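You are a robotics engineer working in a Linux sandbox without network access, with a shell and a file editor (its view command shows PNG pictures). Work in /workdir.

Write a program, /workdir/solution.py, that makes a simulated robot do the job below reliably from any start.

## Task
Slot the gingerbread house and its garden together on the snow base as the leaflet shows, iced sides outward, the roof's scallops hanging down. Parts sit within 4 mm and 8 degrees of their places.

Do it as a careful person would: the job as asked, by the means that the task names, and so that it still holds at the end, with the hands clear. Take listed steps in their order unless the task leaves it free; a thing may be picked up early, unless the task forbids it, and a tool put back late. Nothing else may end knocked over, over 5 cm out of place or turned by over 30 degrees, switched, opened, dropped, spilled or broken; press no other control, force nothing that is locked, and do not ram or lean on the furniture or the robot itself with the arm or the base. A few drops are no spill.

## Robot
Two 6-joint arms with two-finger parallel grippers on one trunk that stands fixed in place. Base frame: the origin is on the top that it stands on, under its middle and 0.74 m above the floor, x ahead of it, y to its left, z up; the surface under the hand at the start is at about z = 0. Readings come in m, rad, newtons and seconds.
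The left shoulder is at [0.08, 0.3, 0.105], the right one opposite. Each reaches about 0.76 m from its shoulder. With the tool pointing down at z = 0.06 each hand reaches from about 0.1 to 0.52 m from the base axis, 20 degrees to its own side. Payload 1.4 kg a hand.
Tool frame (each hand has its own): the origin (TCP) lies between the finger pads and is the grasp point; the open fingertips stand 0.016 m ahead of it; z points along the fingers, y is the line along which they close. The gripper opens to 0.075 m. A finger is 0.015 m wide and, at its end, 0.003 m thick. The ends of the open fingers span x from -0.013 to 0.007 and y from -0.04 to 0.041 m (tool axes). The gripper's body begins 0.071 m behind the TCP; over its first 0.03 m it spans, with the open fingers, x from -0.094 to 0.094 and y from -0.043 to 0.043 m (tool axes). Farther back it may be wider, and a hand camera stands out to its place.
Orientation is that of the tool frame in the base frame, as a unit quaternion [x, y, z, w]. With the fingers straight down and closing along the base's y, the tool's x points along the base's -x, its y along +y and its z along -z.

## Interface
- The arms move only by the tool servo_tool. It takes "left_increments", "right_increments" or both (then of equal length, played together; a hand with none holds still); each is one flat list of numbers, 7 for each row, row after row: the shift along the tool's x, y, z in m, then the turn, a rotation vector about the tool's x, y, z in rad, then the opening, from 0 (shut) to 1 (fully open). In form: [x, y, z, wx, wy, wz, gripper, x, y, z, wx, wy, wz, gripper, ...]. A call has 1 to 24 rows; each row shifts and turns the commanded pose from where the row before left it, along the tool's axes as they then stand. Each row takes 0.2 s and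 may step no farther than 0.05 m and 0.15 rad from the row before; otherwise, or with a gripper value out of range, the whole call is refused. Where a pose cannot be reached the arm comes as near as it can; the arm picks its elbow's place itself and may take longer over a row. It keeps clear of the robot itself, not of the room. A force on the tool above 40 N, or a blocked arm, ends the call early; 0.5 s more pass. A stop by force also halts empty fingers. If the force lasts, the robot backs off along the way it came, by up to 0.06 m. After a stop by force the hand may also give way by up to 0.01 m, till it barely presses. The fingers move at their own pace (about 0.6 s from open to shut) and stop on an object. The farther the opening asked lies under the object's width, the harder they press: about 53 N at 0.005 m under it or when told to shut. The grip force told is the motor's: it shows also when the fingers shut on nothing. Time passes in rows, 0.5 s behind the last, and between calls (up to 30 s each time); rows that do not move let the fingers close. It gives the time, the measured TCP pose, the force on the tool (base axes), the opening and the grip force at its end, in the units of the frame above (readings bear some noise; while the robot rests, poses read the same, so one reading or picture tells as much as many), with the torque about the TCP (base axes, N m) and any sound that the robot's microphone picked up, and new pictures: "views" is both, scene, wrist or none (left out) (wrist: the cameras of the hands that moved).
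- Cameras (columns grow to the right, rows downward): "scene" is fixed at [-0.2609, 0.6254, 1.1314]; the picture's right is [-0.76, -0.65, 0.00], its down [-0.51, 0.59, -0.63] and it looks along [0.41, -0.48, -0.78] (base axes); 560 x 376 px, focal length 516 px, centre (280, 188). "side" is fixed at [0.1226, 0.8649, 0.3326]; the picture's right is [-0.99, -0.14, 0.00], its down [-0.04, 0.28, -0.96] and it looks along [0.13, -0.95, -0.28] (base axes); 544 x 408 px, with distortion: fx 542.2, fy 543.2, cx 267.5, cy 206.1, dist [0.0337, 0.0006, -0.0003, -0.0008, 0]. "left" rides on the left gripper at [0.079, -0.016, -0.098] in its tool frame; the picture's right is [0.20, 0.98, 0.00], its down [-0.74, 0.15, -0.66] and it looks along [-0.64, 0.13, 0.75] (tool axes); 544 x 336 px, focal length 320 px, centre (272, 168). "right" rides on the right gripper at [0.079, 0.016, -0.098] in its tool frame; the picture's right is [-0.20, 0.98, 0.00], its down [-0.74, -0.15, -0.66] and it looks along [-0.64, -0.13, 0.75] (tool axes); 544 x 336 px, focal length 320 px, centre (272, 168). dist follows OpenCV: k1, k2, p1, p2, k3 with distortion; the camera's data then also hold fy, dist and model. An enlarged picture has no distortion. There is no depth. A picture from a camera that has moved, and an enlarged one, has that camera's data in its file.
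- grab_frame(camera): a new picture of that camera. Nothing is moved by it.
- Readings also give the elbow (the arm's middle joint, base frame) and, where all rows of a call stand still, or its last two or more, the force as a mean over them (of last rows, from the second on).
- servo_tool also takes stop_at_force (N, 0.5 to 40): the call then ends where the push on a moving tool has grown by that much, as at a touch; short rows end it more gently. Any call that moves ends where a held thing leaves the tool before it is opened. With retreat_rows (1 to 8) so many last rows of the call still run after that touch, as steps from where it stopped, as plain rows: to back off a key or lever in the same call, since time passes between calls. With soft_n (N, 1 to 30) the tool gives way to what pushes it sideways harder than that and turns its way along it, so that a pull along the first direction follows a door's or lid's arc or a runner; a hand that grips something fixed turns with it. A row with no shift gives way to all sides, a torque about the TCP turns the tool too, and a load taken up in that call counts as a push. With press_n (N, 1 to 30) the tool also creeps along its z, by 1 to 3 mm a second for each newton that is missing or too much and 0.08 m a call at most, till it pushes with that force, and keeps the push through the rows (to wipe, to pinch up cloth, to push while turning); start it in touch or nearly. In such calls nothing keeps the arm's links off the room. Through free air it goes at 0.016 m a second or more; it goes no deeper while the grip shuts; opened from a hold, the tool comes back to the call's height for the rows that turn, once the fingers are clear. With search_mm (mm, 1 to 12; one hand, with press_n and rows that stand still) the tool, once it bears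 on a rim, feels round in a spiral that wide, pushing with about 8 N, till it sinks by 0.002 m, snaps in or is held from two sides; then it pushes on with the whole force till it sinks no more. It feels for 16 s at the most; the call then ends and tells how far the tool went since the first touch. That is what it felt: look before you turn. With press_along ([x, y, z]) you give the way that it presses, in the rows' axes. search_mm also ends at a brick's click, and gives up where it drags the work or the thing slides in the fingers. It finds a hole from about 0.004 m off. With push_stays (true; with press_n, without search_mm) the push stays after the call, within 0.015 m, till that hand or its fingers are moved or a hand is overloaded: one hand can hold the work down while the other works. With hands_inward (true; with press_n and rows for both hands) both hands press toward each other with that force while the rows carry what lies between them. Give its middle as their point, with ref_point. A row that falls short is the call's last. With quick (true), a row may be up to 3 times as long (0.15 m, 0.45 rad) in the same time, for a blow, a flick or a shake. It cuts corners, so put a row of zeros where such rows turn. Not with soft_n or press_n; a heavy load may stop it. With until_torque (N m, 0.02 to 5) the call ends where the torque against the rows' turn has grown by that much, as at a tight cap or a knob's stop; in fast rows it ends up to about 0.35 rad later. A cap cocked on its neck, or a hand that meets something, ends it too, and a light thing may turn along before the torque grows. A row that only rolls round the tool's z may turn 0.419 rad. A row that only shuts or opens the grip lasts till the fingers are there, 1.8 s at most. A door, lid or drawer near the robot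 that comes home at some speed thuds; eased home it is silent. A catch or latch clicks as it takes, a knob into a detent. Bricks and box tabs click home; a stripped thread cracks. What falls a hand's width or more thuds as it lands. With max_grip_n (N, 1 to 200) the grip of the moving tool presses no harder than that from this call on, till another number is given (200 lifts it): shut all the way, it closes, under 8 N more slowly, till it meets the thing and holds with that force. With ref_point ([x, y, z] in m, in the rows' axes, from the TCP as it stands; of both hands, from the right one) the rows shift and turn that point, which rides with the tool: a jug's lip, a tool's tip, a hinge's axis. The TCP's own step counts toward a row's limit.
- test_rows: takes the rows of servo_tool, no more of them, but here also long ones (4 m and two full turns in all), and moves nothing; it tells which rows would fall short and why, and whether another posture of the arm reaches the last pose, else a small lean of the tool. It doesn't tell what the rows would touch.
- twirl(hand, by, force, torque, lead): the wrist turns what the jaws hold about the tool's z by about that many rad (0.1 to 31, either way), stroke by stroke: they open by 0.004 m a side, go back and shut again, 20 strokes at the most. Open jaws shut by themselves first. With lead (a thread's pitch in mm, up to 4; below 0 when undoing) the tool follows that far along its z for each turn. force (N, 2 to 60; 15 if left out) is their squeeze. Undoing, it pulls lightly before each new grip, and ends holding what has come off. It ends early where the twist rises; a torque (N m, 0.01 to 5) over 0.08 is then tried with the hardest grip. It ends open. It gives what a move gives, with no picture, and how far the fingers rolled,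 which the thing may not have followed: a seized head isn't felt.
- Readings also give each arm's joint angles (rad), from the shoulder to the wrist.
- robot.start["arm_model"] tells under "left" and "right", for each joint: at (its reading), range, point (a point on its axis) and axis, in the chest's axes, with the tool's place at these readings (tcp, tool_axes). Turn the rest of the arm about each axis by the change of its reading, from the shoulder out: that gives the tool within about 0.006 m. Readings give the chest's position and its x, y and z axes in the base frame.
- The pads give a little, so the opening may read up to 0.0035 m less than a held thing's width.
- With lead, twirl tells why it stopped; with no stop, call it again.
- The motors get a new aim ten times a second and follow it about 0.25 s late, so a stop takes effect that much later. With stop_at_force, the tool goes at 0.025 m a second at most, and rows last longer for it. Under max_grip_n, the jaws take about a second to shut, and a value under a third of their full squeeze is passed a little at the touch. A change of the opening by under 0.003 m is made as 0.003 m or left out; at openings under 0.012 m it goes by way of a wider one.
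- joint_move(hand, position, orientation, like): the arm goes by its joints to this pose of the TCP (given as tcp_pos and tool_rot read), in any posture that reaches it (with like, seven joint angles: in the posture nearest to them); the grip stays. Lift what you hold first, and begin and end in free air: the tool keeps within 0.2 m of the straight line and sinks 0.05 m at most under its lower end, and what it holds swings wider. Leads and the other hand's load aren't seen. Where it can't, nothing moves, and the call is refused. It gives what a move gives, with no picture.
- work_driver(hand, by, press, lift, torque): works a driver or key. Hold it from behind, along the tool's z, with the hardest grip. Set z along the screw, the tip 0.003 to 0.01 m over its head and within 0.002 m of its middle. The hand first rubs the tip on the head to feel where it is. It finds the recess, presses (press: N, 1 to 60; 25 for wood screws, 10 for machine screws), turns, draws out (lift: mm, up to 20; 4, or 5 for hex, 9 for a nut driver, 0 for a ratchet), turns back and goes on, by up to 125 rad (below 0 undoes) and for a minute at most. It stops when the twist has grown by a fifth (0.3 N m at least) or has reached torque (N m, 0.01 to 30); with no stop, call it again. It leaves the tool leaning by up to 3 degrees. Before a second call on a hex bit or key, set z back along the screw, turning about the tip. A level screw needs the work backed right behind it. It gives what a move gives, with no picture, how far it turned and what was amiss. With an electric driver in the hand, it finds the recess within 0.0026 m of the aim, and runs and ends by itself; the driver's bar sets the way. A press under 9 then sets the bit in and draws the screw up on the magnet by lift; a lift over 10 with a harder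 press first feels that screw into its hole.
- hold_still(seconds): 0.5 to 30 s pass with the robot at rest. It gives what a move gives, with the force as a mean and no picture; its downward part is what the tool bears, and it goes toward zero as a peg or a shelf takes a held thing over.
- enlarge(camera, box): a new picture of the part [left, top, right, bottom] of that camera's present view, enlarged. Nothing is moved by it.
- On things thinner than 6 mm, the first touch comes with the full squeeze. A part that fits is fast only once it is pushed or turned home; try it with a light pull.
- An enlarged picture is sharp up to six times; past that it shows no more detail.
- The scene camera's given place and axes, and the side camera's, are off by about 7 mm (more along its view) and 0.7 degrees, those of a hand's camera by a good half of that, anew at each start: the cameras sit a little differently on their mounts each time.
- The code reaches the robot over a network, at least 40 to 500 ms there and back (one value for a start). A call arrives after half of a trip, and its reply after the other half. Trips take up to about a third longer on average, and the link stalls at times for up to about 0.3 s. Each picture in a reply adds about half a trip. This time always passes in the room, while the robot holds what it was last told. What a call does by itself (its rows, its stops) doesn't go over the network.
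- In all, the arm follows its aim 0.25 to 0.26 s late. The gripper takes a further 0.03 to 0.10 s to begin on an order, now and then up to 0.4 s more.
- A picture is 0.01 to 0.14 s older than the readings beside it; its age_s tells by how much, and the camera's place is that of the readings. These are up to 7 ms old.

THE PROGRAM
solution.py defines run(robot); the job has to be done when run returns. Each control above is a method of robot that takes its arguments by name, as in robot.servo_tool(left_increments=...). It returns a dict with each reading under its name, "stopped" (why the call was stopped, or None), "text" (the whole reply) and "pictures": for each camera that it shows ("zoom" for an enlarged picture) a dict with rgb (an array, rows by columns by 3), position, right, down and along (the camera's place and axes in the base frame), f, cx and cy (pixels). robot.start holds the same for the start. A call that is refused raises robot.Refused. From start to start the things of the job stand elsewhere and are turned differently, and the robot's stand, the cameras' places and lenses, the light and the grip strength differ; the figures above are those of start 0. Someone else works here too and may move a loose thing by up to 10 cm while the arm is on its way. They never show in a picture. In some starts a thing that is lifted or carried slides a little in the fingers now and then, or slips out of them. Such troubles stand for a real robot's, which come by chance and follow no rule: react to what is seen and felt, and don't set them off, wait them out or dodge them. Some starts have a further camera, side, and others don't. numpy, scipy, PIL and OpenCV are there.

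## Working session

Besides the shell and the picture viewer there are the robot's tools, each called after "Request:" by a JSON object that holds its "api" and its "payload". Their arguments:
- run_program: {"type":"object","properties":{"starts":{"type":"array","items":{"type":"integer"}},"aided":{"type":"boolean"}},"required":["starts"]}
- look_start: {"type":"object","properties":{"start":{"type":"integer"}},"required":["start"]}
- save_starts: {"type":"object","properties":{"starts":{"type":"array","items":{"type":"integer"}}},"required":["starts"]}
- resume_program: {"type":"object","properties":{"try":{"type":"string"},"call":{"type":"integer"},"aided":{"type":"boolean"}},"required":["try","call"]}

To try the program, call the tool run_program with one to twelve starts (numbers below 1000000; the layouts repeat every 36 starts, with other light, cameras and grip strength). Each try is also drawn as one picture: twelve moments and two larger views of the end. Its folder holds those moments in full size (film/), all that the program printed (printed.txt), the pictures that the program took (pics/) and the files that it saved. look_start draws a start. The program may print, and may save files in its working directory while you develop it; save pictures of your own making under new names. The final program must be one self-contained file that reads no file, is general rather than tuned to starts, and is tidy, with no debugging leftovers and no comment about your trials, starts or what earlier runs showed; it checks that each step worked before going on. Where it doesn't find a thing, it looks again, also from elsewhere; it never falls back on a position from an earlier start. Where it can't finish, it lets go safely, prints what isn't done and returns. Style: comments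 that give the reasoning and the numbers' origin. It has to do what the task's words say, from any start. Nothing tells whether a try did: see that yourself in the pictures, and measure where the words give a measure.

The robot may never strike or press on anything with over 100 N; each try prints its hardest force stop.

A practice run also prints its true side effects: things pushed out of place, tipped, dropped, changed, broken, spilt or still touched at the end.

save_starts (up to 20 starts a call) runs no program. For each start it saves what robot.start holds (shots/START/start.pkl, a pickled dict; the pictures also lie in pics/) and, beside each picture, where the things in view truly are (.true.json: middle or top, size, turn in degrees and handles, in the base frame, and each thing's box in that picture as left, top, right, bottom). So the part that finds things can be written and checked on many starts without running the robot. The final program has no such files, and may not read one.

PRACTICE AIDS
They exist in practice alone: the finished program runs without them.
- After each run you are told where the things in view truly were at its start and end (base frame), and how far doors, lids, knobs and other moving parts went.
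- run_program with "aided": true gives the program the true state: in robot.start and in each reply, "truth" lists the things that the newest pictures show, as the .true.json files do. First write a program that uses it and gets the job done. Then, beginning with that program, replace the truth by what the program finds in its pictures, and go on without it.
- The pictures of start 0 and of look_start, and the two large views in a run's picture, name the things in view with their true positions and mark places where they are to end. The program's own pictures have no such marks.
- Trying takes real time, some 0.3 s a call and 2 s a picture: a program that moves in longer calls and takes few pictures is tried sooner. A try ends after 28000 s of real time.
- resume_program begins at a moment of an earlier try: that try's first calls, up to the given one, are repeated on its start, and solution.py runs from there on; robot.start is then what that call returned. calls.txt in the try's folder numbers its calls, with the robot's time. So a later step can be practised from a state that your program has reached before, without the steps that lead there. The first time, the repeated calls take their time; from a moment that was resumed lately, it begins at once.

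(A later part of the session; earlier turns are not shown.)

```bash
cd /workdir/dev; cat model.py arm.py
```

```text
from vision import *
#--
# ---------------------------------------------------------------------------------------------------------------
# The kit. Sizes are in mm, measured in enlarged pictures. The kit's frame has z = 0 on the table, x toward the
# leaflet and y to the left. A flat part's frame has its origin in the middle of its foot, z up, the icing toward -x.
# ---------------------------------------------------------------------------------------------------------------
FRONT = np.array([[0, 0, -1.0], [-1, 0, 0], [0, 1, 0]])  # (right, up, out of the iced side) in a part's frame
HOUSE_X, HOUSE_Y, SNOW_Z, SLOT_Z, MAT_Z, RACK_Z = 395, 25, 27, 17, 9, 12
SLOPE, LUG, SHOULDER = 114.8, 62.1, 106.3  # a gable's slope is |u| + v = SLOPE, from the lug up to the shoulder


def at(x, y, z, yaw=0.0):
    return shift(np.array([x, y, z]) / 1000) @ turn(2, np.radians(yaw))


def plate(outline, *piping, colour='icing'):
    shape = Shape().prism([outline], -3.5, 3.5, 'ginger', FRONT, bevel=0.45)
    for points in piping:
        shape.line(np.array(points, float), 3.9, 2.0, colour, FRONT)
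    return shape.done()


def gable(*piping):
    half = [(38.7, 0), (40.7, 2), (40.7, 32), (49.3, 32), (49.3, 2), (51.3, 0), (65, 0), (65, 45.3), (73.6, 54), (68.6, 59),
            (LUG, SLOPE - LUG), (SLOPE - SHOULDER, SHOULDER), (5, SHOULDER), (5, 115.5), (2.5, 118)]
    wave = np.array([(9, 101), (14, 93.5), (20, 90), (25, 82.5), (30.5, 79.5), (35.5, 72), (41, 69), (46.5, 60.5), (52, 57.5)])
    return plate(mirrored(half), wave, wave * (-1, 1), *piping)


def ridge_strip():
    shape = Shape().prism([rect(-75, 75, -18, 18)] + [rect(x - 4.5, x + 4.5, -5.8, 5.8) for x in (-52, 52)], 0, 8, 'ginger')
    for x in (-31, 31):
        shape.prism([circle(x, 0, 12.3, 16), circle(x, 0, 9.7, 16)], 8, 14, 'icing')
    return shape.prism([rect(-13.5, 13.5, -13.5, 13.5), rect(-10.7, 10.7, -10.7, 10.7)], 8, 14, 'icing').done()


def snow_base():
    slots = [(x, HOUSE_Y + side * y, a, b) for side in (-1, 1)
             for x, y, a, b in ((HOUSE_X, 45, 70.8, 4.25), (288, 72, 4.25, 10.8), (238, 60, 4.25, 30.8), (302, 26, 5.75, 5.75))]
    holes = [circle(x, y, a) if a == b else rect(x - a, x + a, y - b, y + b) for x, y, a, b in slots]
    shape = Shape().prism([rect(220, 480, -85, 135)] + holes, MAT_Z, SNOW_Z, 'snow', inside='hollow')
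    for x, y, a, b in slots:
        shape.face(np.c_[rect(x - a, x + a, y - b, y + b), np.full(4, SLOT_Z)], 'hollow')
        rim = rect(x - a - 2.0, x + a + 2.0, y - b - 2.0, y + b + 2.0)
        shape.line(np.vstack([rim, rim[:1]]), SNOW_Z + 0.1, 1.5, 'rim')
    for k in range(5):
        shape.patch(circle(236 + 21 * k, HOUSE_Y - 4 * (-1) ** k, 8, 16), SNOW_Z + 0.25, 'dot')
    return shape.done()


# Racks: middle, half length, half length of the slot.
RACKS = ([(x, 250, 84, 76.7) for x in (240, 310, 390, 465)] + [(x, -200, 84, 76.7) for x in (400, 475)]
         + [(320, y, 38, 11.8) for y in (-155, -240)] + [(240, y, 38, 31.7) for y in (-155, -245)])


def board():
    shape = Shape().box(210, 500, -395, 445, 0, 8, 'wood').box(214, 496, -391, 441, 8, MAT_Z, 'mat')
    for x, y, length, slot in RACKS:
        hole = rect(x - 4.3, x + 4.3, y - slot, y + slot)
        shape.prism([rect(x - 12, x + 12, y - length, y + length), hole], MAT_Z, 21, 'wood')
        shape.face(np.c_[hole, np.full(4, RACK_Z)], 'wood')
    shape.prism([rect(367, 473, -359, -331)] + [circle(x, -345, 5.75) for x in (385, 455)], MAT_Z, 27, 'wood')
    for x in (260, 340):
        shape.box(x - 5, x + 5, 367, 417, MAT_Z, 19, 'wood')
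    return shape.done()


SHAPES = dict(
    wall=plate(mirrored([(70, 0), (70, 70), (58.3, 70), (56.3, 68), (56.3, 40), (47.7, 40), (47.7, 68), (45.7, 70)]),
               *[[(u + d, 26), (u + d, 50)] for u in (-22, 22) for d in (-11, 0, 11)],
               *[[(u - 11, v), (u + 11, v)] for u in (-22, 22) for v in (26, 38, 50)]),
    door=gable(np.vstack([[(16, 2)], circle(0, 36.4, 16, 9, 0, np.pi), [(-16, 2)]])),
    window=gable(circle(0, 50.5, 16, 17, 0, 2 * np.pi), [(-16, 50.5), (16, 50.5)], [(0, 34.5), (0, 66.5)]),
    roof=plate(rect(-75, 75, 0, 66), *[circle(u, 63.2 - 13.5 * row, 9.2, 5, np.pi, 2 * np.pi) for row in range(4)
                                       for u in np.arange(-54 - 9 * (row % 2), 64, 18)]),
    tree=plate(mirrored([(10, 0), (10, 17), (27, 17), (12, 37), (21, 37), (7, 55), (13.5, 55), (0, 76)]),
               [(0, 69), (-7, 58), (7, 49), (-14, 40), (12, 30), (-19, 20)], colour='green'),
    man=plate(mirrored([(10, 0), (10, 12), (16, 13), (18, 19), (11, 31), (11, 37), (22, 36), (25, 41), (22, 46), (5.5, 49),
                        *circle(0, 59, 10, 6, -0.9, np.pi / 2).round(2)]), [(-19, 36), (-19, 44)], [(19, 36), (19, 44)]),
    fence=plate(mirrored([(30, 0), (30, 30), (24, 36), (18, 30), (12, 36), (6, 30), (0, 36)]),
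                *[[(u, 14), (u, 32)] for u in range(-24, 25, 12)]),
    ridge=ridge_strip(),
    stick=Shape().lathe([(3.8, 0), (5, 1.3), (5, 58.7), (3.8, 60)], 'icing').done(),
    gumdrop=Shape().lathe([(7.5, 0), (8.9, 1.5), (8.9, 12), (6, 19.5), (1.5, 20.7)], 'red').done(),
    chimney=Shape().prism([rect(-9.9, 9.9, -9.9, 9.9)], 0, 30.3, 'cocoa').prism([rect(-9.9, 9.9, -9.9, 9.9)], 30.3, 36, 'icing', bevel=0.9).done(),
    base=snow_base(), board=board())
SKINS = {kind: SHAPES[kind].skin() for kind in SHAPES if kind not in ('base', 'board')}

RACKED = [('wall', at(240, 250, RACK_Z)), ('wall', at(310, 250, RACK_Z)), ('roof', at(390, 250, RACK_Z)),
          ('roof', at(465, 250, RACK_Z)), ('door', at(400, -200, RACK_Z)), ('window', at(475, -200, RACK_Z)),
          ('tree', at(320, -155, RACK_Z)), ('man', at(320, -240, RACK_Z)), ('fence', at(240, -155, RACK_Z)),
          ('fence', at(240, -245, RACK_Z)), ('ridge', at(300, 392, 19)), ('stick', at(385, -345, RACK_Z)),
          ('stick', at(455, -345, RACK_Z))]
SWEETS = ('gumdrop', 'gumdrop', 'chimney')  # these are strewn about

# A map of the table (m), and the height of the bare kit on it.
GRID = np.stack(np.meshgrid(np.arange(0.07, 0.58, 0.002), np.arange(-0.5, 0.53, 0.002), indexing='ij'), -1)
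GROUND = np.max([(outside(loop, GRID.reshape(-1, 2)) < 0) * top for kind in ('base', 'board')
                 for loop, bottom, top, frame in SHAPES[kind].solids], 0).reshape(GRID.shape[:2])


def grounded(poses, points):
    """The poses, each lowered or raised till these points of a part just touch the ground."""
    points = move(poses, points)
    cells = np.clip(np.rint((points[..., :2] - GRID[0, 0]) / 0.002).astype(int), 0, np.array(GROUND.shape) - 1)
    return shift(np.outer((GROUND[cells[..., 0], cells[..., 1]] - points[..., 2]).max(1), (0, 0, 1))) @ poses


def camera_mount(hand):
    """The hand camera's pose in the tool's frame, from the robot's data sheet."""
    s = SIDE[hand]
    axes = np.array([(0.2 * s, 0.98, 0), (-0.74, 0.15 * s, -0.66), (-0.64, 0.13 * s, 0.75)]).T
    return pose(Rot.from_matrix(axes).as_matrix(), (0.079, -0.016 * s, -0.098))


# A finger is a wedge, fitted to its outline in the hand camera. Rows: z, x from, x to, y from, y to (tool's frame).
FINGER = np.array([(-54, -78, 6.5, 3.2, 25.3), (-45, -61.4, 6.5, 2.9, 21.1), (-30, -45, 6.6, 1.8, 14.5), (-16, -32.1, 6.8, 0.8, 8.2),
                   (-4, -21, 6.6, 0, 5.6), (6, -11.9, 6.8, -0.3, 3.7), (14, -4, 6.6, -0.3, 2.3), (16, -3.5, 5.3, 0.3, 1.9)])


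def finger(side):
    rings = [np.array([(x1, y0, z), (x1, y1, z), (x0, min(y0 + 3, y1), z), (x0, y0, z)])[::side] * (1, side, 1)
             for z, x0, x1, y0, y1 in FINGER]
    return Shape().loft(rings, 'finger', -1).box(-97, 7, *sorted((side * 3.2, side * 26)), -70, -54, 'unknown', False).done()


FINGERS = {side: finger(side) for side in (1, -1)}

# What the arms must keep off: table, back wall, right wall, its foam panel, the cabinet, and the room that the leaflet
# may take (it leans back by 23 degrees or more and stands up to 50 mm to either side).
UPRIGHT = np.array([[1, 0, 0], [0, 0, -1], [0, 1, 0]])  # the frame of an outline in x and z
ROOM = (Shape().box(-50, 720, -505, 540, -100, 0, 'table').box(725, 900, -700, 900, 0, 900, 'unknown')
        .box(-200, 900, -700, -545, 0, 900, 'unknown').box(-200, 260, -700, -495, 0, 900, 'unknown')
        .box(290, 900, 580, 900, 0, 205, 'unknown')
        .prism([[(515, 0), (760, 0), (760, 290), (638, 290)]], -310, 240, 'unknown', UPRIGHT).done())
# The camera pole, in the robot's frame.
POLE = (Shape().box(-45, 45, -45, 45, 0, 70, 'unknown')
        .prism([[(-25, 0), (25, 0), (-42, 500), (-92, 500)]], -25, 25, 'unknown', UPRIGHT).done())
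from model import *
#--
# ---------------------------------------------------------------------------------------------------------------
# The robot's body, as balls (x, y, z, radius in mm) that were sized from its outline in pictures.
# ---------------------------------------------------------------------------------------------------------------
LINK_BALLS = np.array([(0, 0, 0, -60, 55), (0, 10, 0, 0, 55)] + [(1, 0, 0, z, 45) for z in (50, 105, 160, 215)]
                      + [(2, 0, 0, 0, 58), (2, 45, 0, 50, 52)] + [(2, x, 0, 60, 42) for x in (100, 150, 200)]
                      + [(3, 0, 0, 0, 48), (3, 35, 0, -30, 45), (3, 68, 0, -74, 44), (4, 0, 0, 0, 44)])


def gripper_balls(hand, opening):
    """The gripper in the tool's frame. The fingers are points on their skin, no farther apart than a part is thick."""
    balls = [(x, y, -83, 25) for x in (-78, -45, -12) for y in (-23, 0, 23)] + [(-44, 0, -135, 36), (-82, 0, -106, 19)]
    balls += [(89, -18 * SIDE[hand], -107, 25)] + [(x, -0.2 * x * SIDE[hand], x / 5 - 130, 14) for x in (0, 20, 40, 60)]
    for z in (16, 11, 5, -2, -10, -19, -29, -40, -52, -64):
        x0, x1, y0, y1 = (np.interp(z, FINGER[:, 0], FINGER[:, k]) for k in range(1, 5))
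        for x in np.linspace(x0, x1, int((x1 - x0) / 13) + 2):
            for y in (y0, np.interp(x, (x0, x1), (0.6 * y1, y1))):
                balls += [(x, side * (y + opening * 500), z, 0) for side in (1, -1)]
    return np.array(balls, float) / 1000


def gripper_shape(opening):
    """What the gripper hides in a picture."""
    shape = Shape().box(-97, 10, -50, 50, -100, -64, 'unknown').box(-75, -13, -31, 31, -165, -100, 'unknown')
    for side, finger_shape in FINGERS.items():
        for quad in finger_shape.quads:
            shape.face(quad * 1000 + (0, side * opening * 500, 0), 'unknown')
    return shape.done()


LINK_SHAPES = {1: Shape().box(-35, 35, -38, 38, -40, 290, 'unknown').done(),
               2: Shape().box(-40, 250, -35, 35, 0, 95, 'unknown').done(),
               3: Shape().box(-38, 90, -38, 38, -105, 38, 'unknown').done(),
               6: Shape().box(82, 108, -30, 30, -130, -104, 'unknown').box(-15, 85, -18, 18, -135, -115, 'unknown').done()}


class Stopped(Exception):
    """A move or a step did not go as planned."""


class NoWay(Stopped):
    """A move was not begun, since there is no room for it."""


class Arm:
    """Moves one arm by its joints and knows where its tool truly is.

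    The readings miss the true pose by several degrees. Offsets of the joints, their flex under the arm's weight, their
    play, and offsets of the base and the tool explain that to about 0.4 mm; every picture refines these numbers."""

    # A joint comes to rest this far (rad) short of its command, give or take 0.003.
    FRICTION = np.array([7.5, 20, 14, 13, 11, 11]) / 1000
    PLAY = 0.003
    # Rows: joint offset (rad), flex (rad per N m), play (rad), base, tool, and the tool's rest in this posture (m, rad).
    GUESS = np.array([[0] * 6, [0, 0.7, 0, 6, 15, 0], [-3, -0.6, -0.4, -0.6, -1, -0.7], [0] * 6, [0] * 6, [0] * 6]) / 1000
    DOUBT = np.array([[20, 25, 25, 50, 50, 35], [0, 1, 1, 5, 12, 0], [1, 0.5, 0.5, 0.5, 0.8, 0.8],
                      [12, 12, 5, 15, 15, 15], [1, 1, 1, 6, 6, 6], [0.5, 0.5, 0.5, 2.5, 2.5, 2.5]]) / 1000
    SCATTER = np.diag([0.0003] * 3 + [0.0013] * 3) ** 2
    # Link, mass (kg) and its place: rough figures, since flex is learnt per N m of them.
    MASSES = ((1, 1.3, (0, 0, 0.132)), (2, 1.0, (0.12, 0, 0.05)), (3, 0.85, (0, 0, -0.06)), (5, 0.75, (-0.005, 0, -0.07)))

    def __init__(self, robot, hand):
        self.robot, self.hand, self.stand = robot, hand, np.eye(4)
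        self.errors, self.covariance = self.GUESS.copy(), np.diag(self.DOUBT.ravel() ** 2)
        self.eye, self.lens = camera_mount(hand), robot.start['pictures'][hand]
        self.heading, self.play = np.zeros(6), np.zeros(6)
        self.grip, self.q, self.partner = 1.0, None, None
        self.held = self.seat = None  # the part in the hand, and its pose in the tool's frame
        self.read(robot.start)
        self.command, self.order, self.run_up = self.measured, self.q, np.array([0, 0, 0, 12, 24, 17]) / 1000
        self.body = Thing(hand, gripper_shape(self.opening), self.tool(), rough=True)

    def read(self, reply):
        """The joint angles are told in steps of 0.1 degrees; the places of tool and elbow (0.1 mm) refine them."""
        hand = self.hand
        q = np.delete(reply[hand + '_joint angles'], 2)
        self.measured = pose(Rot.from_quat(reply[hand + '_tool_rot']).as_matrix(), reply[hand + '_tcp_pos'])
        frames = links(hand, q)
        axes, origins = joint_axes(hand, frames), frames[:, :3, 3]
        J = np.vstack([np.cross(axes, origins[6] - origins[:6]).T * 8, axes.T,
                       np.cross(axes, origins[2] - origins[:6]).T * (8, 8, 0, 0, 0, 0), np.eye(6)])
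        miss = np.r_[(self.measured[:3, 3] - origins[6]) * 8, twist(self.measured @ inv(frames[6]))[3:],
                     (reply[hand + '_elbow'] - origins[2]) * 8, np.zeros(6)]
        q = q + np.linalg.lstsq(J, miss, rcond=None)[0]
        if self.q is not None:
            self.play = np.clip(self.play + (q - self.q) / self.PLAY, -1, 1)
        self.q, self.opening, self.force = q, reply[hand + '_opening'], np.array(reply[hand + '_wrist_force'])
        self.squeeze = reply[hand + '_finger_force']

    def weight_torques(self, q):
        frames = links(self.hand, q)
        axes, torques = joint_axes(self.hand, frames), np.zeros(6)
        for link, mass, place in self.MASSES:
            lever = move(frames[link], place) - frames[:link + 1, :3, 3]
            torques[:link + 1] += 9.81 * mass * (axes[:link + 1, 1] * lever[:, 0] - axes[:link + 1, 0] * lever[:, 1])
        return torques

    def frames(self, q):
        """The true frames of joints and tool in the kit's frame, good enough for planning."""
        offset, flex, play, base, tool, local = self.errors
        frames = self.stand @ screw(base) @ links(self.hand, q + offset + flex * self.weight_torques(self.q))
        frames[..., 6, :, :] = frames[..., 6, :, :] @ screw(tool + local)
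        return frames

    def tool(self, errors=None):
        """The tool's true pose now."""
        offset, flex, play, base, tool, local = self.errors if errors is None else errors
        true = self.q + offset + flex * self.weight_torques(self.q) + play * self.play
        return self.stand @ screw(base) @ links(self.hand, true)[6] @ screw(tool + local)

    def joints(self, T):
        """The readings at which the tool is truly at T, leaving the play aside."""
        offset, flex, play, base, tool, local = self.errors
        q = inverse_kinematics(self.hand, inv(self.stand @ screw(base)) @ T @ inv(screw(tool + local))) - offset
        return q - flex * self.weight_torques(q if q.ndim == 1 and np.isfinite(q).all() else self.q)

    def withdrawn(self, T, distance):
        """The tool drawn straight back from T. Where the wrist would near its stop, the tool leans outward as it goes."""
        T = T @ shift(np.multiply.outer(distance, (0, 0, -1)))
        q = self.joints(T)
        lean = 0.75 * np.clip(np.nan_to_num(q[..., 3], nan=np.pi) - HIGH[3] + 0.2, 0, 0.4)
        azimuth = turn(2, -SIDE[self.hand] * q[..., 0])
        return about(T[..., :3, 3], azimuth @ turn(1, -lean) @ inv(azimuth)) @ T

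    def doubt(self):
        """The covariance of the tool's pose, and how that pose depends on the errors."""
        back = inv(self.tool())
        H = np.array([twist(back @ self.tool(self.errors + step.reshape(6, 6))) for step in np.eye(36) * 1e-5]).T / 1e-5
        return H @ self.covariance @ H.T + self.SCATTER, H

    def learn(self, T, covariance):
        """Takes in the tool's pose as a fit found it, which began from tool() and doubt()."""
        before, H = self.doubt()
        gain = self.covariance @ H.T @ np.linalg.inv(before)
        self.errors = self.errors + (gain @ twist(inv(self.tool()) @ T)).reshape(6, 6)
        self.covariance = self.covariance - gain @ (before - covariance) @ gain.T

    def forget(self):
        """What was left over in the last posture tells nothing of the next; the rest may have drifted a little."""
        self.errors[5] = self.covariance[30:] = self.covariance[:, 30:] = 0
        self.covariance += np.diag((self.DOUBT * np.c_[[0.004] * 5 + [1]]).ravel() ** 2)

    def balls(self, q, opening, sway=0.0):
        """Middles and radii of the balls that make up the arm at these joint angles, with room for the hand to `sway` (rad)."""
        frames, gripper = self.frames(q), gripper_balls(self.hand, opening)
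        gripper[:, 3] -= sway * np.minimum(gripper[:, 2], 0)
        frame = frames[..., LINK_BALLS[:, 0], :, :]
        arm = (frame[..., :3, :3] @ LINK_BALLS[:, 1:4, None])[..., 0] / 1000 + frame[..., :3, 3]
        return np.concatenate([arm, move(frames[..., 6, :, :], gripper[:, :3])], -2), np.r_[LINK_BALLS[:, 4] / 1000, gripper[:, 3]]

    def load(self):
        """Points on what the hand holds, in the tool's frame."""
        return move(self.seat, SKINS[self.held.name]) if self.held else None

    def send(self, commands):
        """Plays commanded joint angles, one a row. The robot rounds increments to 4 places, so that is done here too."""
        if np.isnan(commands).any():
            raise NoWay('out of reach')
        rows = []
        for q in commands:
            target = links(self.hand, np.clip(q, LOW + 0.01, HIGH - 0.01))[6]
            step = twist(inv(self.command) @ target)
            for T in between(self.command, target, int(max(np.linalg.norm(step[:3]) / 0.048, np.linalg.norm(step[3:]) / 0.145)) + 1):
                row = twist(inv(self.command) @ T).round(4)
                self.command = self.command @ screw(row)
                rows.append([*row, self.grip])
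        self.order = np.array(commands[-1])
        return self.play_rows(rows)

    def play_rows(self, rows):
        for k in range(0, len(rows), 24):
            reply = self.robot.servo_tool(**{self.hand + '_increments': np.ravel(rows[k:k + 24]).tolist()})
            self.read(reply)
            self.partner.read(reply)
            if reply['stopped'] or 'out of reach' in reply['text']:
                self.command, self.order = self.measured, self.q
                raise Stopped(reply['stopped'] or 'out of reach')
        return reply

    def follow(self, path):
        """Leads the joints along a path, each command ahead of its joint by the friction."""
        commands, last = [], self.q
        if np.abs(path[-1] - last).max() > 0.25:
            self.forget()
        for q in path:
            self.heading = np.where(np.abs(q - last) > 0.0003, np.sign(q - last), self.heading)
            self.play = np.clip(self.play + (q - last) / self.PLAY, -1, 1)
            commands.append(q + self.FRICTION * self.heading)
            last = q
        self.q = last
        return self.send(commands)

    def slide(self, T, step=0.004):
        """Moves the tool on a straight line, by about `step` a row."""
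        way = twist(inv(self.tool()) @ T)
        count = int(max(np.linalg.norm(way[:3]), 0.15 * np.linalg.norm(way[3:])) / step) + 1
        return self.trace(between(self.tool(), T, count))

    def trace(self, poses):
        path = np.array([self.joints(T) for T in poses])
        if slack(path).min() < 0:
            raise NoWay('out of reach')
        way = np.diff(np.vstack([self.q + self.errors[2] * self.play, path]), axis=0)
        play, steps = self.play, []
        for q, step in zip(path, way):
            play = np.where(np.abs(step) > 0.0015, np.sign(step), play)
            steps.append(q - self.errors[2] * play)
        return self.follow(steps)

    def settle(self, T, point, within=0.001, tries=6):
        """Nudges the joints till `point` (in the tool's frame) and the tool's axes are where T puts them.
        A joint that is right is left slack; one that sticks gets a little more each time."""
        extra = np.zeros(6)
        for k in range(tries + 1):
            miss = twist(inv(self.tool() @ shift(point)) @ T @ shift(point))
            error = self.joints(T) - self.q - self.errors[2] * self.play
            if k == tries or (np.linalg.norm(miss[:3]) < within and np.linalg.norm(miss[3:]) < 8 * within):
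                return miss
            way = np.sign(error) * (np.abs(error) > 0.0012)
            before = self.q
            self.send([self.q + (error - self.errors[2] * (way - self.play) + way * (self.FRICTION - 0.001 + extra)) * np.abs(way)])
            extra = np.where((way * (self.q - before) < 0.6 * np.abs(error)) & (way != 0), extra + 0.002, 0)

    def wrist_plan(self, T, points):
        """For `points` (in the tool's frame) to come where T puts them: the turns of the shoulder and the three wrist
        joints, how far each of those moves the points sideways, and the sideways miss if only the shoulder turns."""
        frames, now = self.frames(self.q), move(self.tool(), points)
        J = np.cross(joint_axes(self.hand, frames)[:, None], now - frames[:6, None, :3, 3])[[1, 3, 4, 5]]
        miss = move(T, points) - now
        A, b = (np.concatenate([x[..., :2].reshape(*x.shape[:-2], -1), 5 * x[..., 2].mean(-1)[..., None]], -1) for x in (J, miss))
        turns = np.linalg.solve(A @ A.T + 1e-4 * np.eye(4), A @ b)
        left = (miss - J[0] * miss[:, 2].mean() / J[0, :, 2].mean())[:, :2]
        return turns, np.abs(turns) * np.linalg.norm(J[..., :2], axis=2).max(1), np.linalg.norm(left, axis=1).max()

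    def align(self, T, points, within, tries=10):
        """Aims the points at their places below. A joint can't take a small step, as it jumps once it breaks free.
        So the wrist joints that are off are drawn back and run up to their mark anew, while all others keep still."""
        for _ in range(tries):
            turns, effects, miss = self.wrist_plan(T, points)
            if miss < within:
                return
            joints = 3 + np.nonzero(effects[1:] >= min(0.6 * within, effects[1:].max()))[0]
            marks = (self.q + self.errors[2] * (self.play - 1))[joints] + turns[joints - 2]
            rows = np.tile(self.order, (5, 1))
            rows[:, joints] = marks + np.outer((0, 0, 1, 1, 0), self.run_up[joints]) - np.outer((1, 1, 0, 0, 0), 0.032)
            self.send(rows)
            self.play[joints] = 1
            self.run_up[joints] = np.clip(self.run_up[joints] + 0.4 * (marks - self.q[joints]), 0.005, 0.03)

    def dip(self, depth, point):
        """Lowers a point of the tool (raises it, for a depth below 0) by the shoulder alone, which leaves the aim as it is."""
        frames = self.frames(self.q)
        lever = -np.cross(joint_axes(self.hand, frames)[1], move(frames[6], point) - frames[1, :3, 3])[2]
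        rows = np.tile(self.order, (6, 1))
        rows[:, 1] = self.q[1] + (0.021 if depth > 0 else -0.027) + depth / lever * np.linspace(-0.25, 1, 6)
        self.send(rows)

    def relax(self):
        return self.send([self.q])

    def open_to(self, width):
        self.grip = min(1.0, width / 0.075)
        return self.send([self.q] * 3)

    def pinch(self, width, squeeze):
        """Closes to about `squeeze` under a thing's width and returns the force. The full grip would break gingerbread,
        and so may the first touch under max_grip_n. The fingers act as a spring of 5 N a mm. They go by whole mm from
        where they are (by 2 mm at the narrow end), and squeeze hard if they stall short of what is asked.
        So a second row eases the order, too little to move them."""
        start, wanted = self.opening * 1000, (width - squeeze) * 1000
        if wanted < 12:
            aim = 2 * start + 2 * round(wanted / 2 - start)
            asked = (aim + 0.5, min(aim + 1.35, width * 1000 + 0.3))
        else:
            aim = start + round(wanted - start)
            asked = (aim + 0.1, aim + 1.4)
        self.grip = asked[1] / 75
        # A row that stands still would wait for the fingers.
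        self.play_rows([[0, 0, step, 0, 0, 0, mm / 75] for step, mm in zip((0.0002, -0.0002), asked)])
        return self.squeeze
```

```bash
cd /workdir/dev; cat plan.py cell.py
```

```text
from arm import *
from scipy.sparse.csgraph import dijkstra
from scipy.spatial.distance import cdist
#--
# ---------------------------------------------------------------------------------------------------------------
# Planning: clearances, routes and grasps.
# ---------------------------------------------------------------------------------------------------------------
RANDOM = np.random.default_rng(0)  # shared, so that a second try goes another way
LEEWAY = 0.014  # the open fingers are this much wider than what they are to take
LEVERS = np.array([0.42, 0.42, 0.38, 0.28, 0.22, 0.13])  # about how far (m) the hand's outermost bits go per rad


class Balls:
    """An arm that stands still, as an obstacle for the other."""

    def __init__(self, middles, radii):
        self.middles, self.radii = middles, radii
        self.corners = np.vstack([middles - radii[:, None], middles + radii[:, None]])

    def distance(self, points, within):
        result = np.full(len(points), np.inf)
        large = self.radii > 0.02
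        for group in (large, ~large):
            middles, radii = self.middles[group], self.radii[group]
            rows = (np.maximum(middles.min(0) - points, points - middles.max(0)).max(1) < within + radii.max()).nonzero()[0]
            for chunk in np.array_split(rows, len(rows) // 20000 + 1):
                result[chunk] = np.minimum(result[chunk], (cdist(points[chunk], middles) - radii).min(1, initial=np.inf))
        return result


def gaps(points, radii, things, most=0.02):
    """The least gap, up to `most`, between the things and each set of balls (the last two axes of `points`)."""
    flat, radii = points.reshape(-1, 3), np.broadcast_to(radii, points.shape[:-1]).ravel()
    within, gap = radii + most, np.full(len(flat), float(most))
    lows, highs = (flat - within[:, None]).T.copy(), (flat + within[:, None]).T.copy()
    for thing in things:
        box = move(thing.T, thing.shape.corners)
        near = ((lows < box.max(0)[:, None]) & (highs > box.min(0)[:, None])).all(0).nonzero()[0]
        if len(near):
            gap[near] = np.minimum(gap[near], thing.shape.distance(move(inv(thing.T), flat[near]), within[near]) - radii[near])
    return gap.reshape(points.shape[:-1]).min(-1)


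def clearance(arm, q, opening, things, load=None, most=0.02, sway=0.0):
    """The least gap for each row of joint angles. `load`: points in the tool's frame that ride along."""
    if not len(q):
        return np.zeros(0)
    points, radii = arm.balls(q, opening, sway)
    if load is not None:
        points, radii = np.concatenate([points, move(arm.frames(q)[:, 6], load)], 1), np.r_[radii, np.zeros(len(load))]
    # The first five balls are the arm's own foot and upper arm, which the hand may swing into.
    hand = np.r_[len(LINK_BALLS):len(LINK_BALLS) + 16, len(LINK_BALLS) + 16:len(radii):5]
    own = np.linalg.norm(points[:, hand, None] - points[:, None, :5], axis=3) - radii[hand, None] - radii[:5]
    return np.minimum(gaps(points[:, 2:], radii[2:], things, most), own.min((1, 2)))


def span(a, b):
    return np.linalg.norm((b - a) * LEVERS, axis=-1)


def route(arm, goal, things, load, margin=0.012):
    """Corners of a short free way in joint space, or None. Edges of a random map are tested only when they are wanted."""
    def gap(q):
        return clearance(arm, q, arm.opening, things, load, margin + 0.001)
    ends = np.array([arm.q, goal])
    end_gaps = gap(ends)
    end_gaps -= 0.001 + 0.25 * np.abs(end_gaps)
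    # Most ways go up, across and down, so each map has the ends raised by the shoulder, and drawn in by the elbow.
    lifts = np.array([(0, -up, bend * up, -0.5 * bend * up, 0, 0) for up in (0.07, 0.15, 0.3, 0.5, 0.8) for bend in (0, 0.7)])
    # Short ways are tried first. A large map has too many of those, so small ones are drawn again and again.
    for count in (0, *[25] * 6, *[60] * 6):
        nodes = ends[0] + RANDOM.uniform(-0.1, 1.1, (count, 1)) * (ends[1] - ends[0])
        nodes += RANDOM.standard_normal((count, 6)) * RANDOM.uniform(0.02, 0.16, (count, 1)) / np.maximum(LEVERS, 0.25)
        nodes[:, 1] -= RANDOM.uniform(0, 0.5, count)
        nodes = np.vstack([*(ends[:, None] + lifts * (RANDOM.uniform(0.5, 1.3, lifts.shape) if count else 1)), nodes])
        nodes = nodes[slack(nodes) > 0.06]
        nodes = np.vstack([ends, nodes[gap(nodes) > margin]])
        cost = span(nodes[:, None], nodes) + 0.03
        free = np.zeros(cost.shape, bool)
        for _ in range(150):
            length, previous = dijkstra(cost, indices=0, return_predecessors=True)
            if np.isinf(length[1]):
                break
            way = [1]
            while way[0]:
                way.insert(0, previous[way[0]])
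            for i, j in zip(way, way[1:]):
                if not free[i, j]:
                    q = np.linspace(nodes[i], nodes[j], int(cost[i, j] / 0.009))
                    # An end may be tighter than the margin; the way has to widen from there.
                    wanted = np.minimum(margin, (end_gaps + 0.06 * span(q[:, None], ends)).min(1))
                    if (gap(q) < wanted).any():
                        cost[i, j] = cost[j, i] = np.inf
                        break
                    free[i, j] = free[j, i] = True
            else:
                return nodes[way]
    return None


class Grasps:
    """All ways to hold a kind of part. `poses[k, c]` is the tool in the part's frame for grasp c, turned by the part's
    k-th symmetry. `cost` favours a grip over the part's middle, where a push from below doesn't swivel it."""

    def __init__(self, kind):
        shape = SHAPES[kind]
        self.symmetries = turn(2, np.arange(0, 2 * np.pi - 0.01, 2 * np.pi / dict(stick=24, gumdrop=24, chimney=4, ridge=2).get(kind, 1)))
        across_x, across_z = turn(2, np.pi / 2), turn(0, np.pi / 2)
        # A pinch: its middle (mm), a turn that brings y to its direction, its width, how far (mm) ahead of the TCP, a cost.
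        if kind == 'stick':
            pinches = [((0, 0, z), np.eye(4), 10, ahead, abs(z - 42) / 60) for z in (26, 34, 42, 50) for ahead in (6, 12)]
        elif kind == 'gumdrop':
            pinches = [((0, 0, z), np.eye(4), 18, ahead, 0.0) for z in (9, 12) for ahead in (9, 13)]
        elif kind == 'chimney':
            pinches = [((0, 0, z), np.eye(4), 20, ahead, 0.0) for z in (14, 20, 26) for ahead in (7, 12)]
        elif kind == 'ridge':
            pinches = [((x, 0, 4), np.eye(4), 36, ahead, abs(x) / 40 + (ahead > 9) / 3) for x in range(-60, 61, 10) for ahead in (8, 13)]
            pinches += [((x, y, 4), across_z, 8, 11, 2 + abs(x) / 40) for x in (-67, 67) for y in (-10, 0, 10)]
        else:
            grid = np.stack(np.meshgrid(np.arange(-66, 67, 6), np.arange(6, 118, 6)), -1).reshape(-1, 2)
            inside = -outside(shape.solids[0][0] * 1000, grid)
            pinches = [((0, -u, v), across_x, 7, 7, abs(u) / 30 + max(0, 9 - deep) / 4)
                       for (u, v), deep in zip(grid, inside) if deep > 4.9]
        rolls = (turn(1, np.radians(np.arange(0, 360, 15)))[:, None] @ turn(2, np.array([0, np.pi]))).reshape(-1, 4, 4)
        poses = np.concatenate([shift(np.array(p) / 1000) @ axis @ rolls @ shift(0, 0, -ahead / 1000) for p, axis, _, ahead, _ in pinches])
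        width, ahead, cost = (np.repeat([pinch[k] for pinch in pinches], len(rolls)) for k in (2, 3, 4))
        # How far the part reaches back between the fingers: the hand has to back off that much to come free.
        back = -move(inv(poses), SKINS[kind])
        depth = np.where((back[..., 0] > -0.012) & (back[..., 0] < 0.03 + np.maximum(back[..., 2], 0)), back[..., 2], -1).max(1)
        keep = (depth < 0.05) & (back[..., 2].max(1) < 0.075)
        self.poses, self.width, self.back = self.symmetries[:, None] @ poses[keep], width[keep] / 1000, depth[keep] + 0.026
        self.cost = cost[keep] + np.maximum(depth[keep] - 0.015, 0) * 25
        self.opening = self.width + LEEWAY


def grasp_costs(arm, tools, back, opening, place, things, strict=True):
    """What it costs this arm to take or leave a part at each pose of its tool (inf: it can't). The part is to go
    straight up out of the place, and the open hand straight back. A plan is `strict`, to leave room for an uneven grip."""
    there, withdrawn, risen = q = arm.joints(np.array([tools, arm.withdrawn(tools, back), shift(0, 0, place.rise) @ tools]))
    room = slack(q).min(0)
    cost = np.where(room > (0.05 if strict else 0.02), 8 * np.maximum(0.2 - room, 0) + 0.4 * (1 + tools[..., 2, 2]), np.inf)
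    for width in np.unique(opening):
        for step, shut in ((there, 0), (there, LEEWAY), (withdrawn, 0), ((there + withdrawn) / 2, 0), (risen, LEEWAY)):
            rows = np.isfinite(cost) & (opening == width)
            gap = clearance(arm, step[rows], width - shut, things, most=0.008)
            cost[rows] += np.where(gap > (0.001 if strict else 0), (0.008 - gap) ** 2 * 25000, np.inf)
        # The hand tilts by up to 3 degrees while it aims, so near the house its back is better off with more room.
        rows = np.isfinite(cost) & (opening == width) & (place.name not in ('origin', 'rest'))
        cost[rows] += 300 * (0.005 - clearance(arm, there[rows], width - LEEWAY, things, most=0.005, sway=0.055))
    # Nothing should stand between the hand camera and the fingers.
    rows = np.isfinite(cost)
    sight = move(tools[rows], np.outer(np.arange(0.1, 0.8, 0.04), arm.eye[:3, 3]))
    cost[rows] += gaps(sight, np.zeros(1), things, most=0.003) < 0.002
    return cost
from plan import *
from contextlib import contextmanager, suppress
#--
# ---------------------------------------------------------------------------------------------------------------
# The work cell: where everything is, how that is seen, and how the arms get about.
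# Spreads are in m along x, y, z and in rad about them.
# ---------------------------------------------------------------------------------------------------------------
FIXED_CAMERA_DOUBT = [0.006, 0.006, 0.012, 0.01, 0.01, 0.01]  # the data sheet's 7 mm and 0.7 degrees
HAND_CAMERA_DOUBT = [0.003, 0.003, 0.007, 0.005, 0.005, 0.005]
STANDING = [0.001, 0.002, 0.0003, 0.005, 0.03, 0.012]  # the play of a part in a rack
LYING = [0.003, 0.003, 0.0005, 0.01, 0.01, 0.1]  # a loose part on the ground
PARKED = np.array([(swing, -0.45, elbow, 1.1, np.pi / 2, 0) for swing in (0, -0.3, -0.6) for elbow in (1.95, 1.45)])
OUTLOOKS = np.array([(x, y, 0.03) for x in (0.22, 0.33, 0.45) for y in (-0.37, -0.2, 0.025, 0.22, 0.39)])
# A loose part that hasn't been found yet may lie anywhere in this layer.
BLANKET = Thing('blanket', Shape().box(50, 600, -520, 560, 0, 35, 'unknown').done())


class Cell:
    def __init__(self, robot):
        self.robot = robot
        self.arms = {hand: Arm(robot, hand) for hand in SIDE}
        self.arms['left'].partner, self.arms['right'].partner = self.arms['right'], self.arms['left']
        self.kit = [Thing(kind, SHAPES[kind]) for kind in ('base', 'board')]
        self.parts = [Thing(kind, SHAPES[kind], T) for kind, T in RACKED]
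        self.stand, self.room = Thing('stand', POLE, rough=True), Thing('room', ROOM)
        self.snapshots = []

    def scenery(self):
        """All that a camera may see, with the arms and what they hold where they are now."""
        things = self.kit + self.parts + [self.stand]
        for arm in self.arms.values():
            arm.body.T, arm.body.shape = arm.tool(), gripper_shape(arm.opening)
            frames = arm.frames(arm.q)
            things += [arm.body] + [Thing('link', shape, frames[k], rough=True) for k, shape in LINK_SHAPES.items()]
            if arm.held:
                arm.held.T = arm.body.T @ arm.seat
        return things

    def hiders(self):
        """A copy of the robot as it stands now, for what it hides in a picture."""
        return [Thing(thing.name, thing.shape, thing.T, rough=True) for thing in self.scenery() if thing.rough]

    def fixtures(self, spared):
        """All that stands still, but for one part."""
        return self.kit + [part for part in self.parts if part is not spared] + [self.stand, self.room]

    def obstacles(self, arm):
        self.scenery()
        other = arm.partner
        return self.fixtures(arm.held) + [Thing('arm', Balls(*other.balls(other.q, other.opening)))]

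    def locate(self, pictures):
        """Finds the robot's place in the kit's frame with the fixed cameras: the model's colours are tried at a grid
        of places and turns, and the best of them are refined by their edges."""
        pictures = {name: pictures[name] for name in ('scene', 'side') if name in pictures}
        x, y, yaw = (a.ravel() for a in np.meshgrid(*[np.arange(-0.2, 0.201, 0.0125)] * 2, np.radians(np.arange(-20, 21, 4))))
        middle = np.array([0.35, 0.025, 0])
        places = shift(middle + np.c_[x, y, 0 * x]) @ turn(2, yaw) @ shift(-middle)
        view = View(pictures['scene'], Thing('camera', None, camera_pose(pictures['scene'])))
        caster = Caster(view, self.kit + self.parts)
        pixels = np.stack(np.meshgrid(*(np.arange(-20.0, n + 20, 3) for n in view.size)), -1).reshape(-1, 2)
        faces, depth = caster.cast(pixels)
        chosen = np.random.default_rng(0).permutation(np.nonzero(faces >= 0)[0])[:600]
        points = view.T[:3, 3] + view.rays(pixels[chosen]) * depth[chosen, None]
        model = Probes.emphasise(caster.colours[faces[chosen]])
        model -= model.mean(0)
        scores = []
        for chunk in np.array_split(places, 12):
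            seen = Probes.emphasise(view.sample(view.project(move(chunk, points))[0], 2.0))
            seen -= seen.mean(1, keepdims=True)
            scores.append((seen * model).sum((1, 2)) / np.sqrt((seen ** 2).sum((1, 2)) + 1))
        scores, results = np.concatenate(scores), []
        for _ in range(4):
            best = scores.argmax()
            scores[np.hypot(x - x[best], y - y[best]) < 0.03] = -np.inf
            self.stand_at(inv(places[best]))
            cameras = {name: Thing(name, None, self.stand.T @ camera_pose(picture)) for name, picture in pictures.items()}
            ties = [Tie(self.stand, None, self.stand.T, [0.012, 0.012, 0.0005, 0.0005, 0.0005, 0.035], self.stand.T @ shift(middle))]
            ties += [Tie(cameras[name], self.stand, camera_pose(picture), FIXED_CAMERA_DOUBT) for name, picture in pictures.items()]
            things = self.scenery()
            fit = Fit([(View(picture, cameras[name]), things) for name, picture in pictures.items()], ties).run()
            results.append((fit.support(), self.stand.T))
            if results[-1][0] > 0.5:
                break
        support, T = max(results, key=lambda result: result[0])
        self.stand_at(T)
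        return support

    def stand_at(self, T):
        self.stand.T = T
        for arm in self.arms.values():
            arm.stand = T

    def picture(self, hand, points=None):
        """A hand camera's picture, enlarged to hold just these points, but to no less than the model's 0.33 mm a pixel."""
        arm = self.arms[hand]
        whole = View(arm.lens, arm.body, arm.eye)
        if points is not None:
            px, depth = whole.project(points)
            size = whole.size * min(1, max(*((np.ptp(px, axis=0) + 24) / whole.size), 0.00033 * whole.f / depth.mean()))
            corner = np.clip((px.min(0) + px.max(0) - size) / 2, 0, whole.size - size)
            if size[0] < 0.85 * whole.size[0]:
                box = [int(v) for v in (*corner, *(corner + size))]
                return View(self.robot.enlarge(camera=hand, box=box)['pictures']['zoom'], arm.body, arm.eye)
        return View(self.robot.grab_frame(camera=hand)['pictures'][hand], arm.body, arm.eye)

    def fit(self, views, focus=None, ties=(), touching=None):
        """Fits the tools and the things with ties to the views, and tells how well the part in `focus` shows. An arm
        that is `touching` something bends, so nothing is learnt about it then."""
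        things = self.scenery()
        scenes = [(view, things) for view in views]
        arms = [arm for arm in self.arms.values() if any(view.mount is arm.body for view in views)]
        ties = [*ties, *(Tie(arm.body, None, arm.body.T, arm.doubt()[0] + (arm is touching) * 16 * arm.SCATTER) for arm in arms)]
        fit, share = fit_part(scenes, focus, ties) if focus else (Fit(scenes, ties).run(), 0)
        for arm in arms:
            if arm is not touching and any(view.mount is arm.body and fit.support(view=view) > SEEN for view in views):
                arm.learn(arm.body.T, fit.spread(arm.body))
            if arm.held and share > 0.4:
                arm.seat = inv(arm.body.T) @ arm.held.T
        if focus and share < 0.35 and not focus.base:
            focus.thing.T = focus.T
        return share

    @staticmethod
    def resting(part):
        """The tie of a part that waits to be taken."""
        if part.name not in SWEETS and part.T[2, 2] > 0.95:
            return Tie(part, None, part.T, STANDING)
        # Nothing in a picture tells how a round thing is turned, so that is not left to chance.
        spread = LYING[:5] + [0.002] if part.name == 'gumdrop' and part.T[2, 2] > 0.95 else LYING
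        return Tie(part, None, part.T, spread, inv(part.T) @ shift(move(part.T, part.shape.middle)))

    def find_eye(self, arm, pictures):
        """Finds how the hand camera sits on its mount from the outline of the open fingers."""
        camera = Thing('camera', None, camera_mount(arm.hand))
        fingers = [Thing('finger', shape, shift(0, side * arm.opening / 2, 0)) for side, shape in FINGERS.items()]
        Fit([(View(picture, camera), fingers) for picture in pictures], [Tie(camera, None, camera.T, HAND_CAMERA_DOUBT)]).run()
        arm.eye = camera.T

    def travel(self, arm, goal, margin=0.012):
        """Takes the arm to these joint angles on a free way. It slows at corners, which it would cut otherwise."""
        way = route(arm, goal, self.obstacles(arm), arm.load(), margin) if slack(goal) > 0 else None
        if way is None:
            raise NoWay('no free way')
        path = []
        for a, b in zip(way, way[1:]):
            share = np.linspace(0, np.pi, int(span(a, b) / 0.02) + 4)[1:]
            path.append(a + np.outer((1 - np.cos(share)) / 2, b - a))
        arm.follow(np.vstack(path))

    def needs(self, arm, poses):
        """The room that an arm is going to take at these poses of its tool."""
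        return [Thing('arm', Balls(*arm.balls(q, arm.opening))) for q in map(arm.joints, poses) if slack(q) > 0]

    def park(self, arm, blockers=()):
        """Draws the arm in, and swings it out or up where the other arm needs the room. Its fingers open, out of the view."""
        gap = clearance(arm, PARKED, 0.075, self.obstacles(arm) + list(blockers), most=0.05)
        home = PARKED[gap.round(3).argmax()]
        if span(arm.q, home) > 0.03:
            self.travel(arm, home, 0.02)
        if arm.grip < 1:
            arm.open_to(0.075)

    def vantages(self, arm, points, facings, blockers=(), distance=(0.2, 0.6)):
        """Joint angles from which the hand camera sees the points, the best first. `facings`: good sides to see them from."""
        count, target = 20000, points.mean(0)
        facings = facings / np.linalg.norm(facings, axis=1)[:, None]
        toward = RANDOM.standard_normal((count, 3)) * 0.6 + RANDOM.choice(facings, count)
        toward /= np.linalg.norm(toward, axis=1)[:, None]
        far = RANDOM.uniform(*distance, count)
        right = np.cross(toward, RANDOM.standard_normal((count, 3)))
        right /= np.linalg.norm(right, axis=1)[:, None]
        cameras = shift(target + toward * far[:, None])
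        cameras[:, :3, :3] = np.stack([right, np.cross(right, toward), -toward], -1)
        # The fingers fill the picture's lower half, so the target goes into the upper one.
        q = arm.joints(cameras @ turn(1, RANDOM.uniform(-0.15, 0.15, count)) @ turn(0, -0.18) @ inv(arm.eye))
        # Gingerbread shows well against the table, and badly against the brown walls beyond it.
        behind = target - toward * target[2] / np.maximum(toward[:, 2:], 0.01)
        dim = (np.abs(behind[:, :2] - (0.335, 0.02)) > (0.365, 0.5)).any(1)
        cost = 3 * (1 - (toward @ facings.T).max(1)) + 3 * far + 0.7 * span(q, arm.q) + dim
        order = np.argsort(cost)
        order = order[((slack(q) > 0.12) & (toward[:, 2] > 0.1))[order]][:400]
        things = self.obstacles(arm) + list(blockers)
        order = order[clearance(arm, q[order], arm.opening, things + [BLANKET], most=0.03) > 0.025]
        # Rays end a little short of the points, which lie on things.
        rays = cameras[order, None, :3, 3] - points
        length = np.linalg.norm(rays, axis=2, keepdims=True)
        steps = np.r_[0.012:0.1:0.004, 0.1:0.3:0.012][:, None]
        along = points[:, None] + (rays / length)[:, :, None] * np.minimum(steps, length[..., None] - 0.02)
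        hidden = (gaps(along, np.zeros(1), things, most=0.003) < 0.002).mean(1) if len(order) else 0
        return q[order[np.argsort(cost[order] + 4 * hidden)]]

    def watch(self, arm, *args, **options):
        """Takes the hand camera to a vantage, if there is one that it can get to."""
        q = self.vantages(arm, *args, **options)
        for _ in range(3):
            if len(q):
                with suppress(NoWay):
                    self.travel(arm, q[0], 0.02)
                    return arm.relax()
                q = q[span(q, q[0]) > 0.25]

    def wake(self):
        """Finds the kit, lifts the hands clear and learns how their cameras sit."""
        if self.locate(self.robot.start['pictures']) < 0.4:
            raise Stopped('the kit is not in sight')
        for hand, arm in self.arms.items():
            pictures = [self.robot.start['pictures'][hand]]
            raised = inverse_kinematics(hand, shift(0, 0, 0.028) @ arm.measured)
            # The wrist can't point straight down much higher than this, so the hand tips outward as it rises on.
            tipped = inverse_kinematics(hand, shift(-0.02, 0, 0.1) @ about(arm.measured[:3, 3], turn(1, -0.45)) @ arm.measured)
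            for q in (raised, tipped):
                arm.follow(np.linspace(arm.q, q, 8)[1:])
                pictures.append(self.robot.grab_frame(camera=hand)['pictures'][hand])
            self.find_eye(arm, pictures)
            self.fit([View(pictures[-1], arm.body, arm.eye)])

    def survey(self):
        """Each hand looks over its own side and the snow base from several sides, which also teaches its arm's errors."""
        for arm in self.arms.values():
            s = SIDE[arm.hand]
            for y, facing in ((0.25 * s, (-0.6, 0, 1)), (0.2 * s, (0, 0.7 * s, 1)), (HOUSE_Y / 1000, (0, s, 0.9)),
                              (HOUSE_Y / 1000, (-0.7, 0.3 * s, 1)), (0.25 * s, (0.2, -0.4 * s, 1))):
                self.snapshot(arm, move(shift(0.35, y, 0.03), [(-0.05, 0, 0), (0.05, 0, 0)]), [facing], (0.27, 0.4))
            self.park(arm)

    def snapshot(self, arm, points, facings, distance):
        """Takes a picture from a vantage and keeps it, with the robot as it stands in it."""
        self.watch(arm, points, np.array(facings), distance=distance)
        view = self.picture(arm.hand)
        self.fit([view])
        robot = self.hiders()
        self.snapshots.append((view.fix(), robot))
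        return view

    def onlooker(self, point):
        """The arm on this point's side, with the other one out of its way."""
        arm = self.arms['left' if point[1] > HOUSE_Y / 1000 else 'right']
        self.park(arm.partner)
        return arm

    def study(self, kind, T):
        """Takes two close snapshots of where a part should be, the second across the first."""
        points = move(T, SKINS[kind][::len(SKINS[kind]) // 8 + 1])
        arm = self.onlooker(points.mean(0))
        around = [(np.cos(a), np.sin(a), 1) for a in np.arange(8) * np.pi / 4]
        x, y, _ = self.snapshot(arm, points, around, (0.2, 0.35)).T[:3, 3] - points.mean(0)
        self.snapshot(arm, points, [(y, -x, np.hypot(x, y)), (-y, x, np.hypot(x, y))], (0.2, 0.35))

    def glances(self, part, snapshots):
        """Snapshots, beside what would be in them without this part."""
        others = [self.room] + self.kit + [other for other in self.parts if other is not part]
        return [Glance(view, others + robot) for view, robot in snapshots]

    def likeness(self, part, snapshots):
        """How far the colours bear out that the part is where it is thought to be: from -1 (gone) to 1."""
        return vote(self.glances(part, snapshots), part.shape.spots(80), part.T)

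    def polish(self, focus, snapshots):
        """Fits a part's edges in snapshots, and tells how well it shows."""
        part = focus.thing
        things = self.kit + [other for other in self.parts if other is not part] + [part]
        share = fit_part([(view, things + robot) for view, robot in snapshots], focus)[1]
        if share < 0.35:
            part.T = focus.T
        return share

    def spot(self, part, likely, allowed):
        """The pose that the snapshots' colours favour most for a part, and its vote. Besides the `likely` poses it is
        tried all over the table, standing and lying, and then ever closer to the three best spots.
        `allowed` tells for points of the table whether the part's middle may be there."""
        glances, shape = self.glances(part, self.snapshots), part.shape
        attitudes = turn(1, np.array([0, 0.5, -0.5]) * np.pi) @ shift(-shape.middle)

        def tried(draws, attitude, count):
            spots = shape.spots(count)
            poses = grounded(shift(draws * (1, 1, 0)) @ turn(2, draws[:, 2]) @ attitudes[attitude], spots[0])
            return poses, vote(glances, spots, poses) - ~allowed(draws[:, :2])
        points = GRID[::3, ::3].reshape(-1, 2)
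        scores = tried(np.c_[points, RANDOM.uniform(-np.pi, np.pi, len(points))], RANDOM.integers(0, 3, len(points)), 30)[1]
        found = list(zip(vote(glances, shape.spots(80), likely) + 0.05 - ~allowed(move(likely, shape.middle)[:, :2]), likely))
        for _ in range(3):
            best, attitude = np.r_[points[scores.argmax()], 0], RANDOM.integers(0, 3, 3000)
            scores[np.linalg.norm(points - best[:2], axis=1) < 0.03] = -2
            reach = np.array([0.4 * np.ptp(shape.corners)] * 2 + [np.pi])
            for narrowing in (1, 0.25, 0.08):
                draws = best + narrowing * reach * RANDOM.uniform(-1, 1, (len(attitude), 3))
                poses, votes = tried(draws, attitude, 80)
                best, attitude = draws[votes.argmax()], np.full(400, attitude[votes.argmax()])
            found.append((votes.max(), poses[votes.argmax()]))
        return max(found, key=lambda entry: entry[0])

    def find(self, part, likely):
        """Looks for a part from more and more outlooks, the nearest first. Whatever has its colours is studied closely,
        and is believed only if it has its edges too: the board's rim or a shadow may get a good vote."""
        last = part.T
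        outlooks = sorted(OUTLOOKS, key=lambda point: np.linalg.norm(point - last[:3, 3]))
        ruled_out = np.zeros((0, 2))
        if not self.snapshots:
            self.study(part.name, last)
        while outlooks and len(ruled_out) < 6:
            score, T = self.spot(part, likely, lambda points: (cdist(points, ruled_out) > 0.015).all(1))
            if score > 0.25:
                middle = move(T, part.shape.middle)[None, :2]
                self.study(part.name, T)
                score, part.T = self.spot(part, likely, lambda points: cdist(points, middle)[:, 0] < 0.03)
                if score > 0.15 and self.polish(self.resting(part), self.snapshots[-2:]) > SEEN:
                    return True
                part.T, ruled_out = last, np.vstack([ruled_out, middle])
            else:
                point = outlooks.pop(0)
                self.snapshot(self.onlooker(point), point[None], [(0, 0, 1)], (0.25, 0.4))
        return False
```

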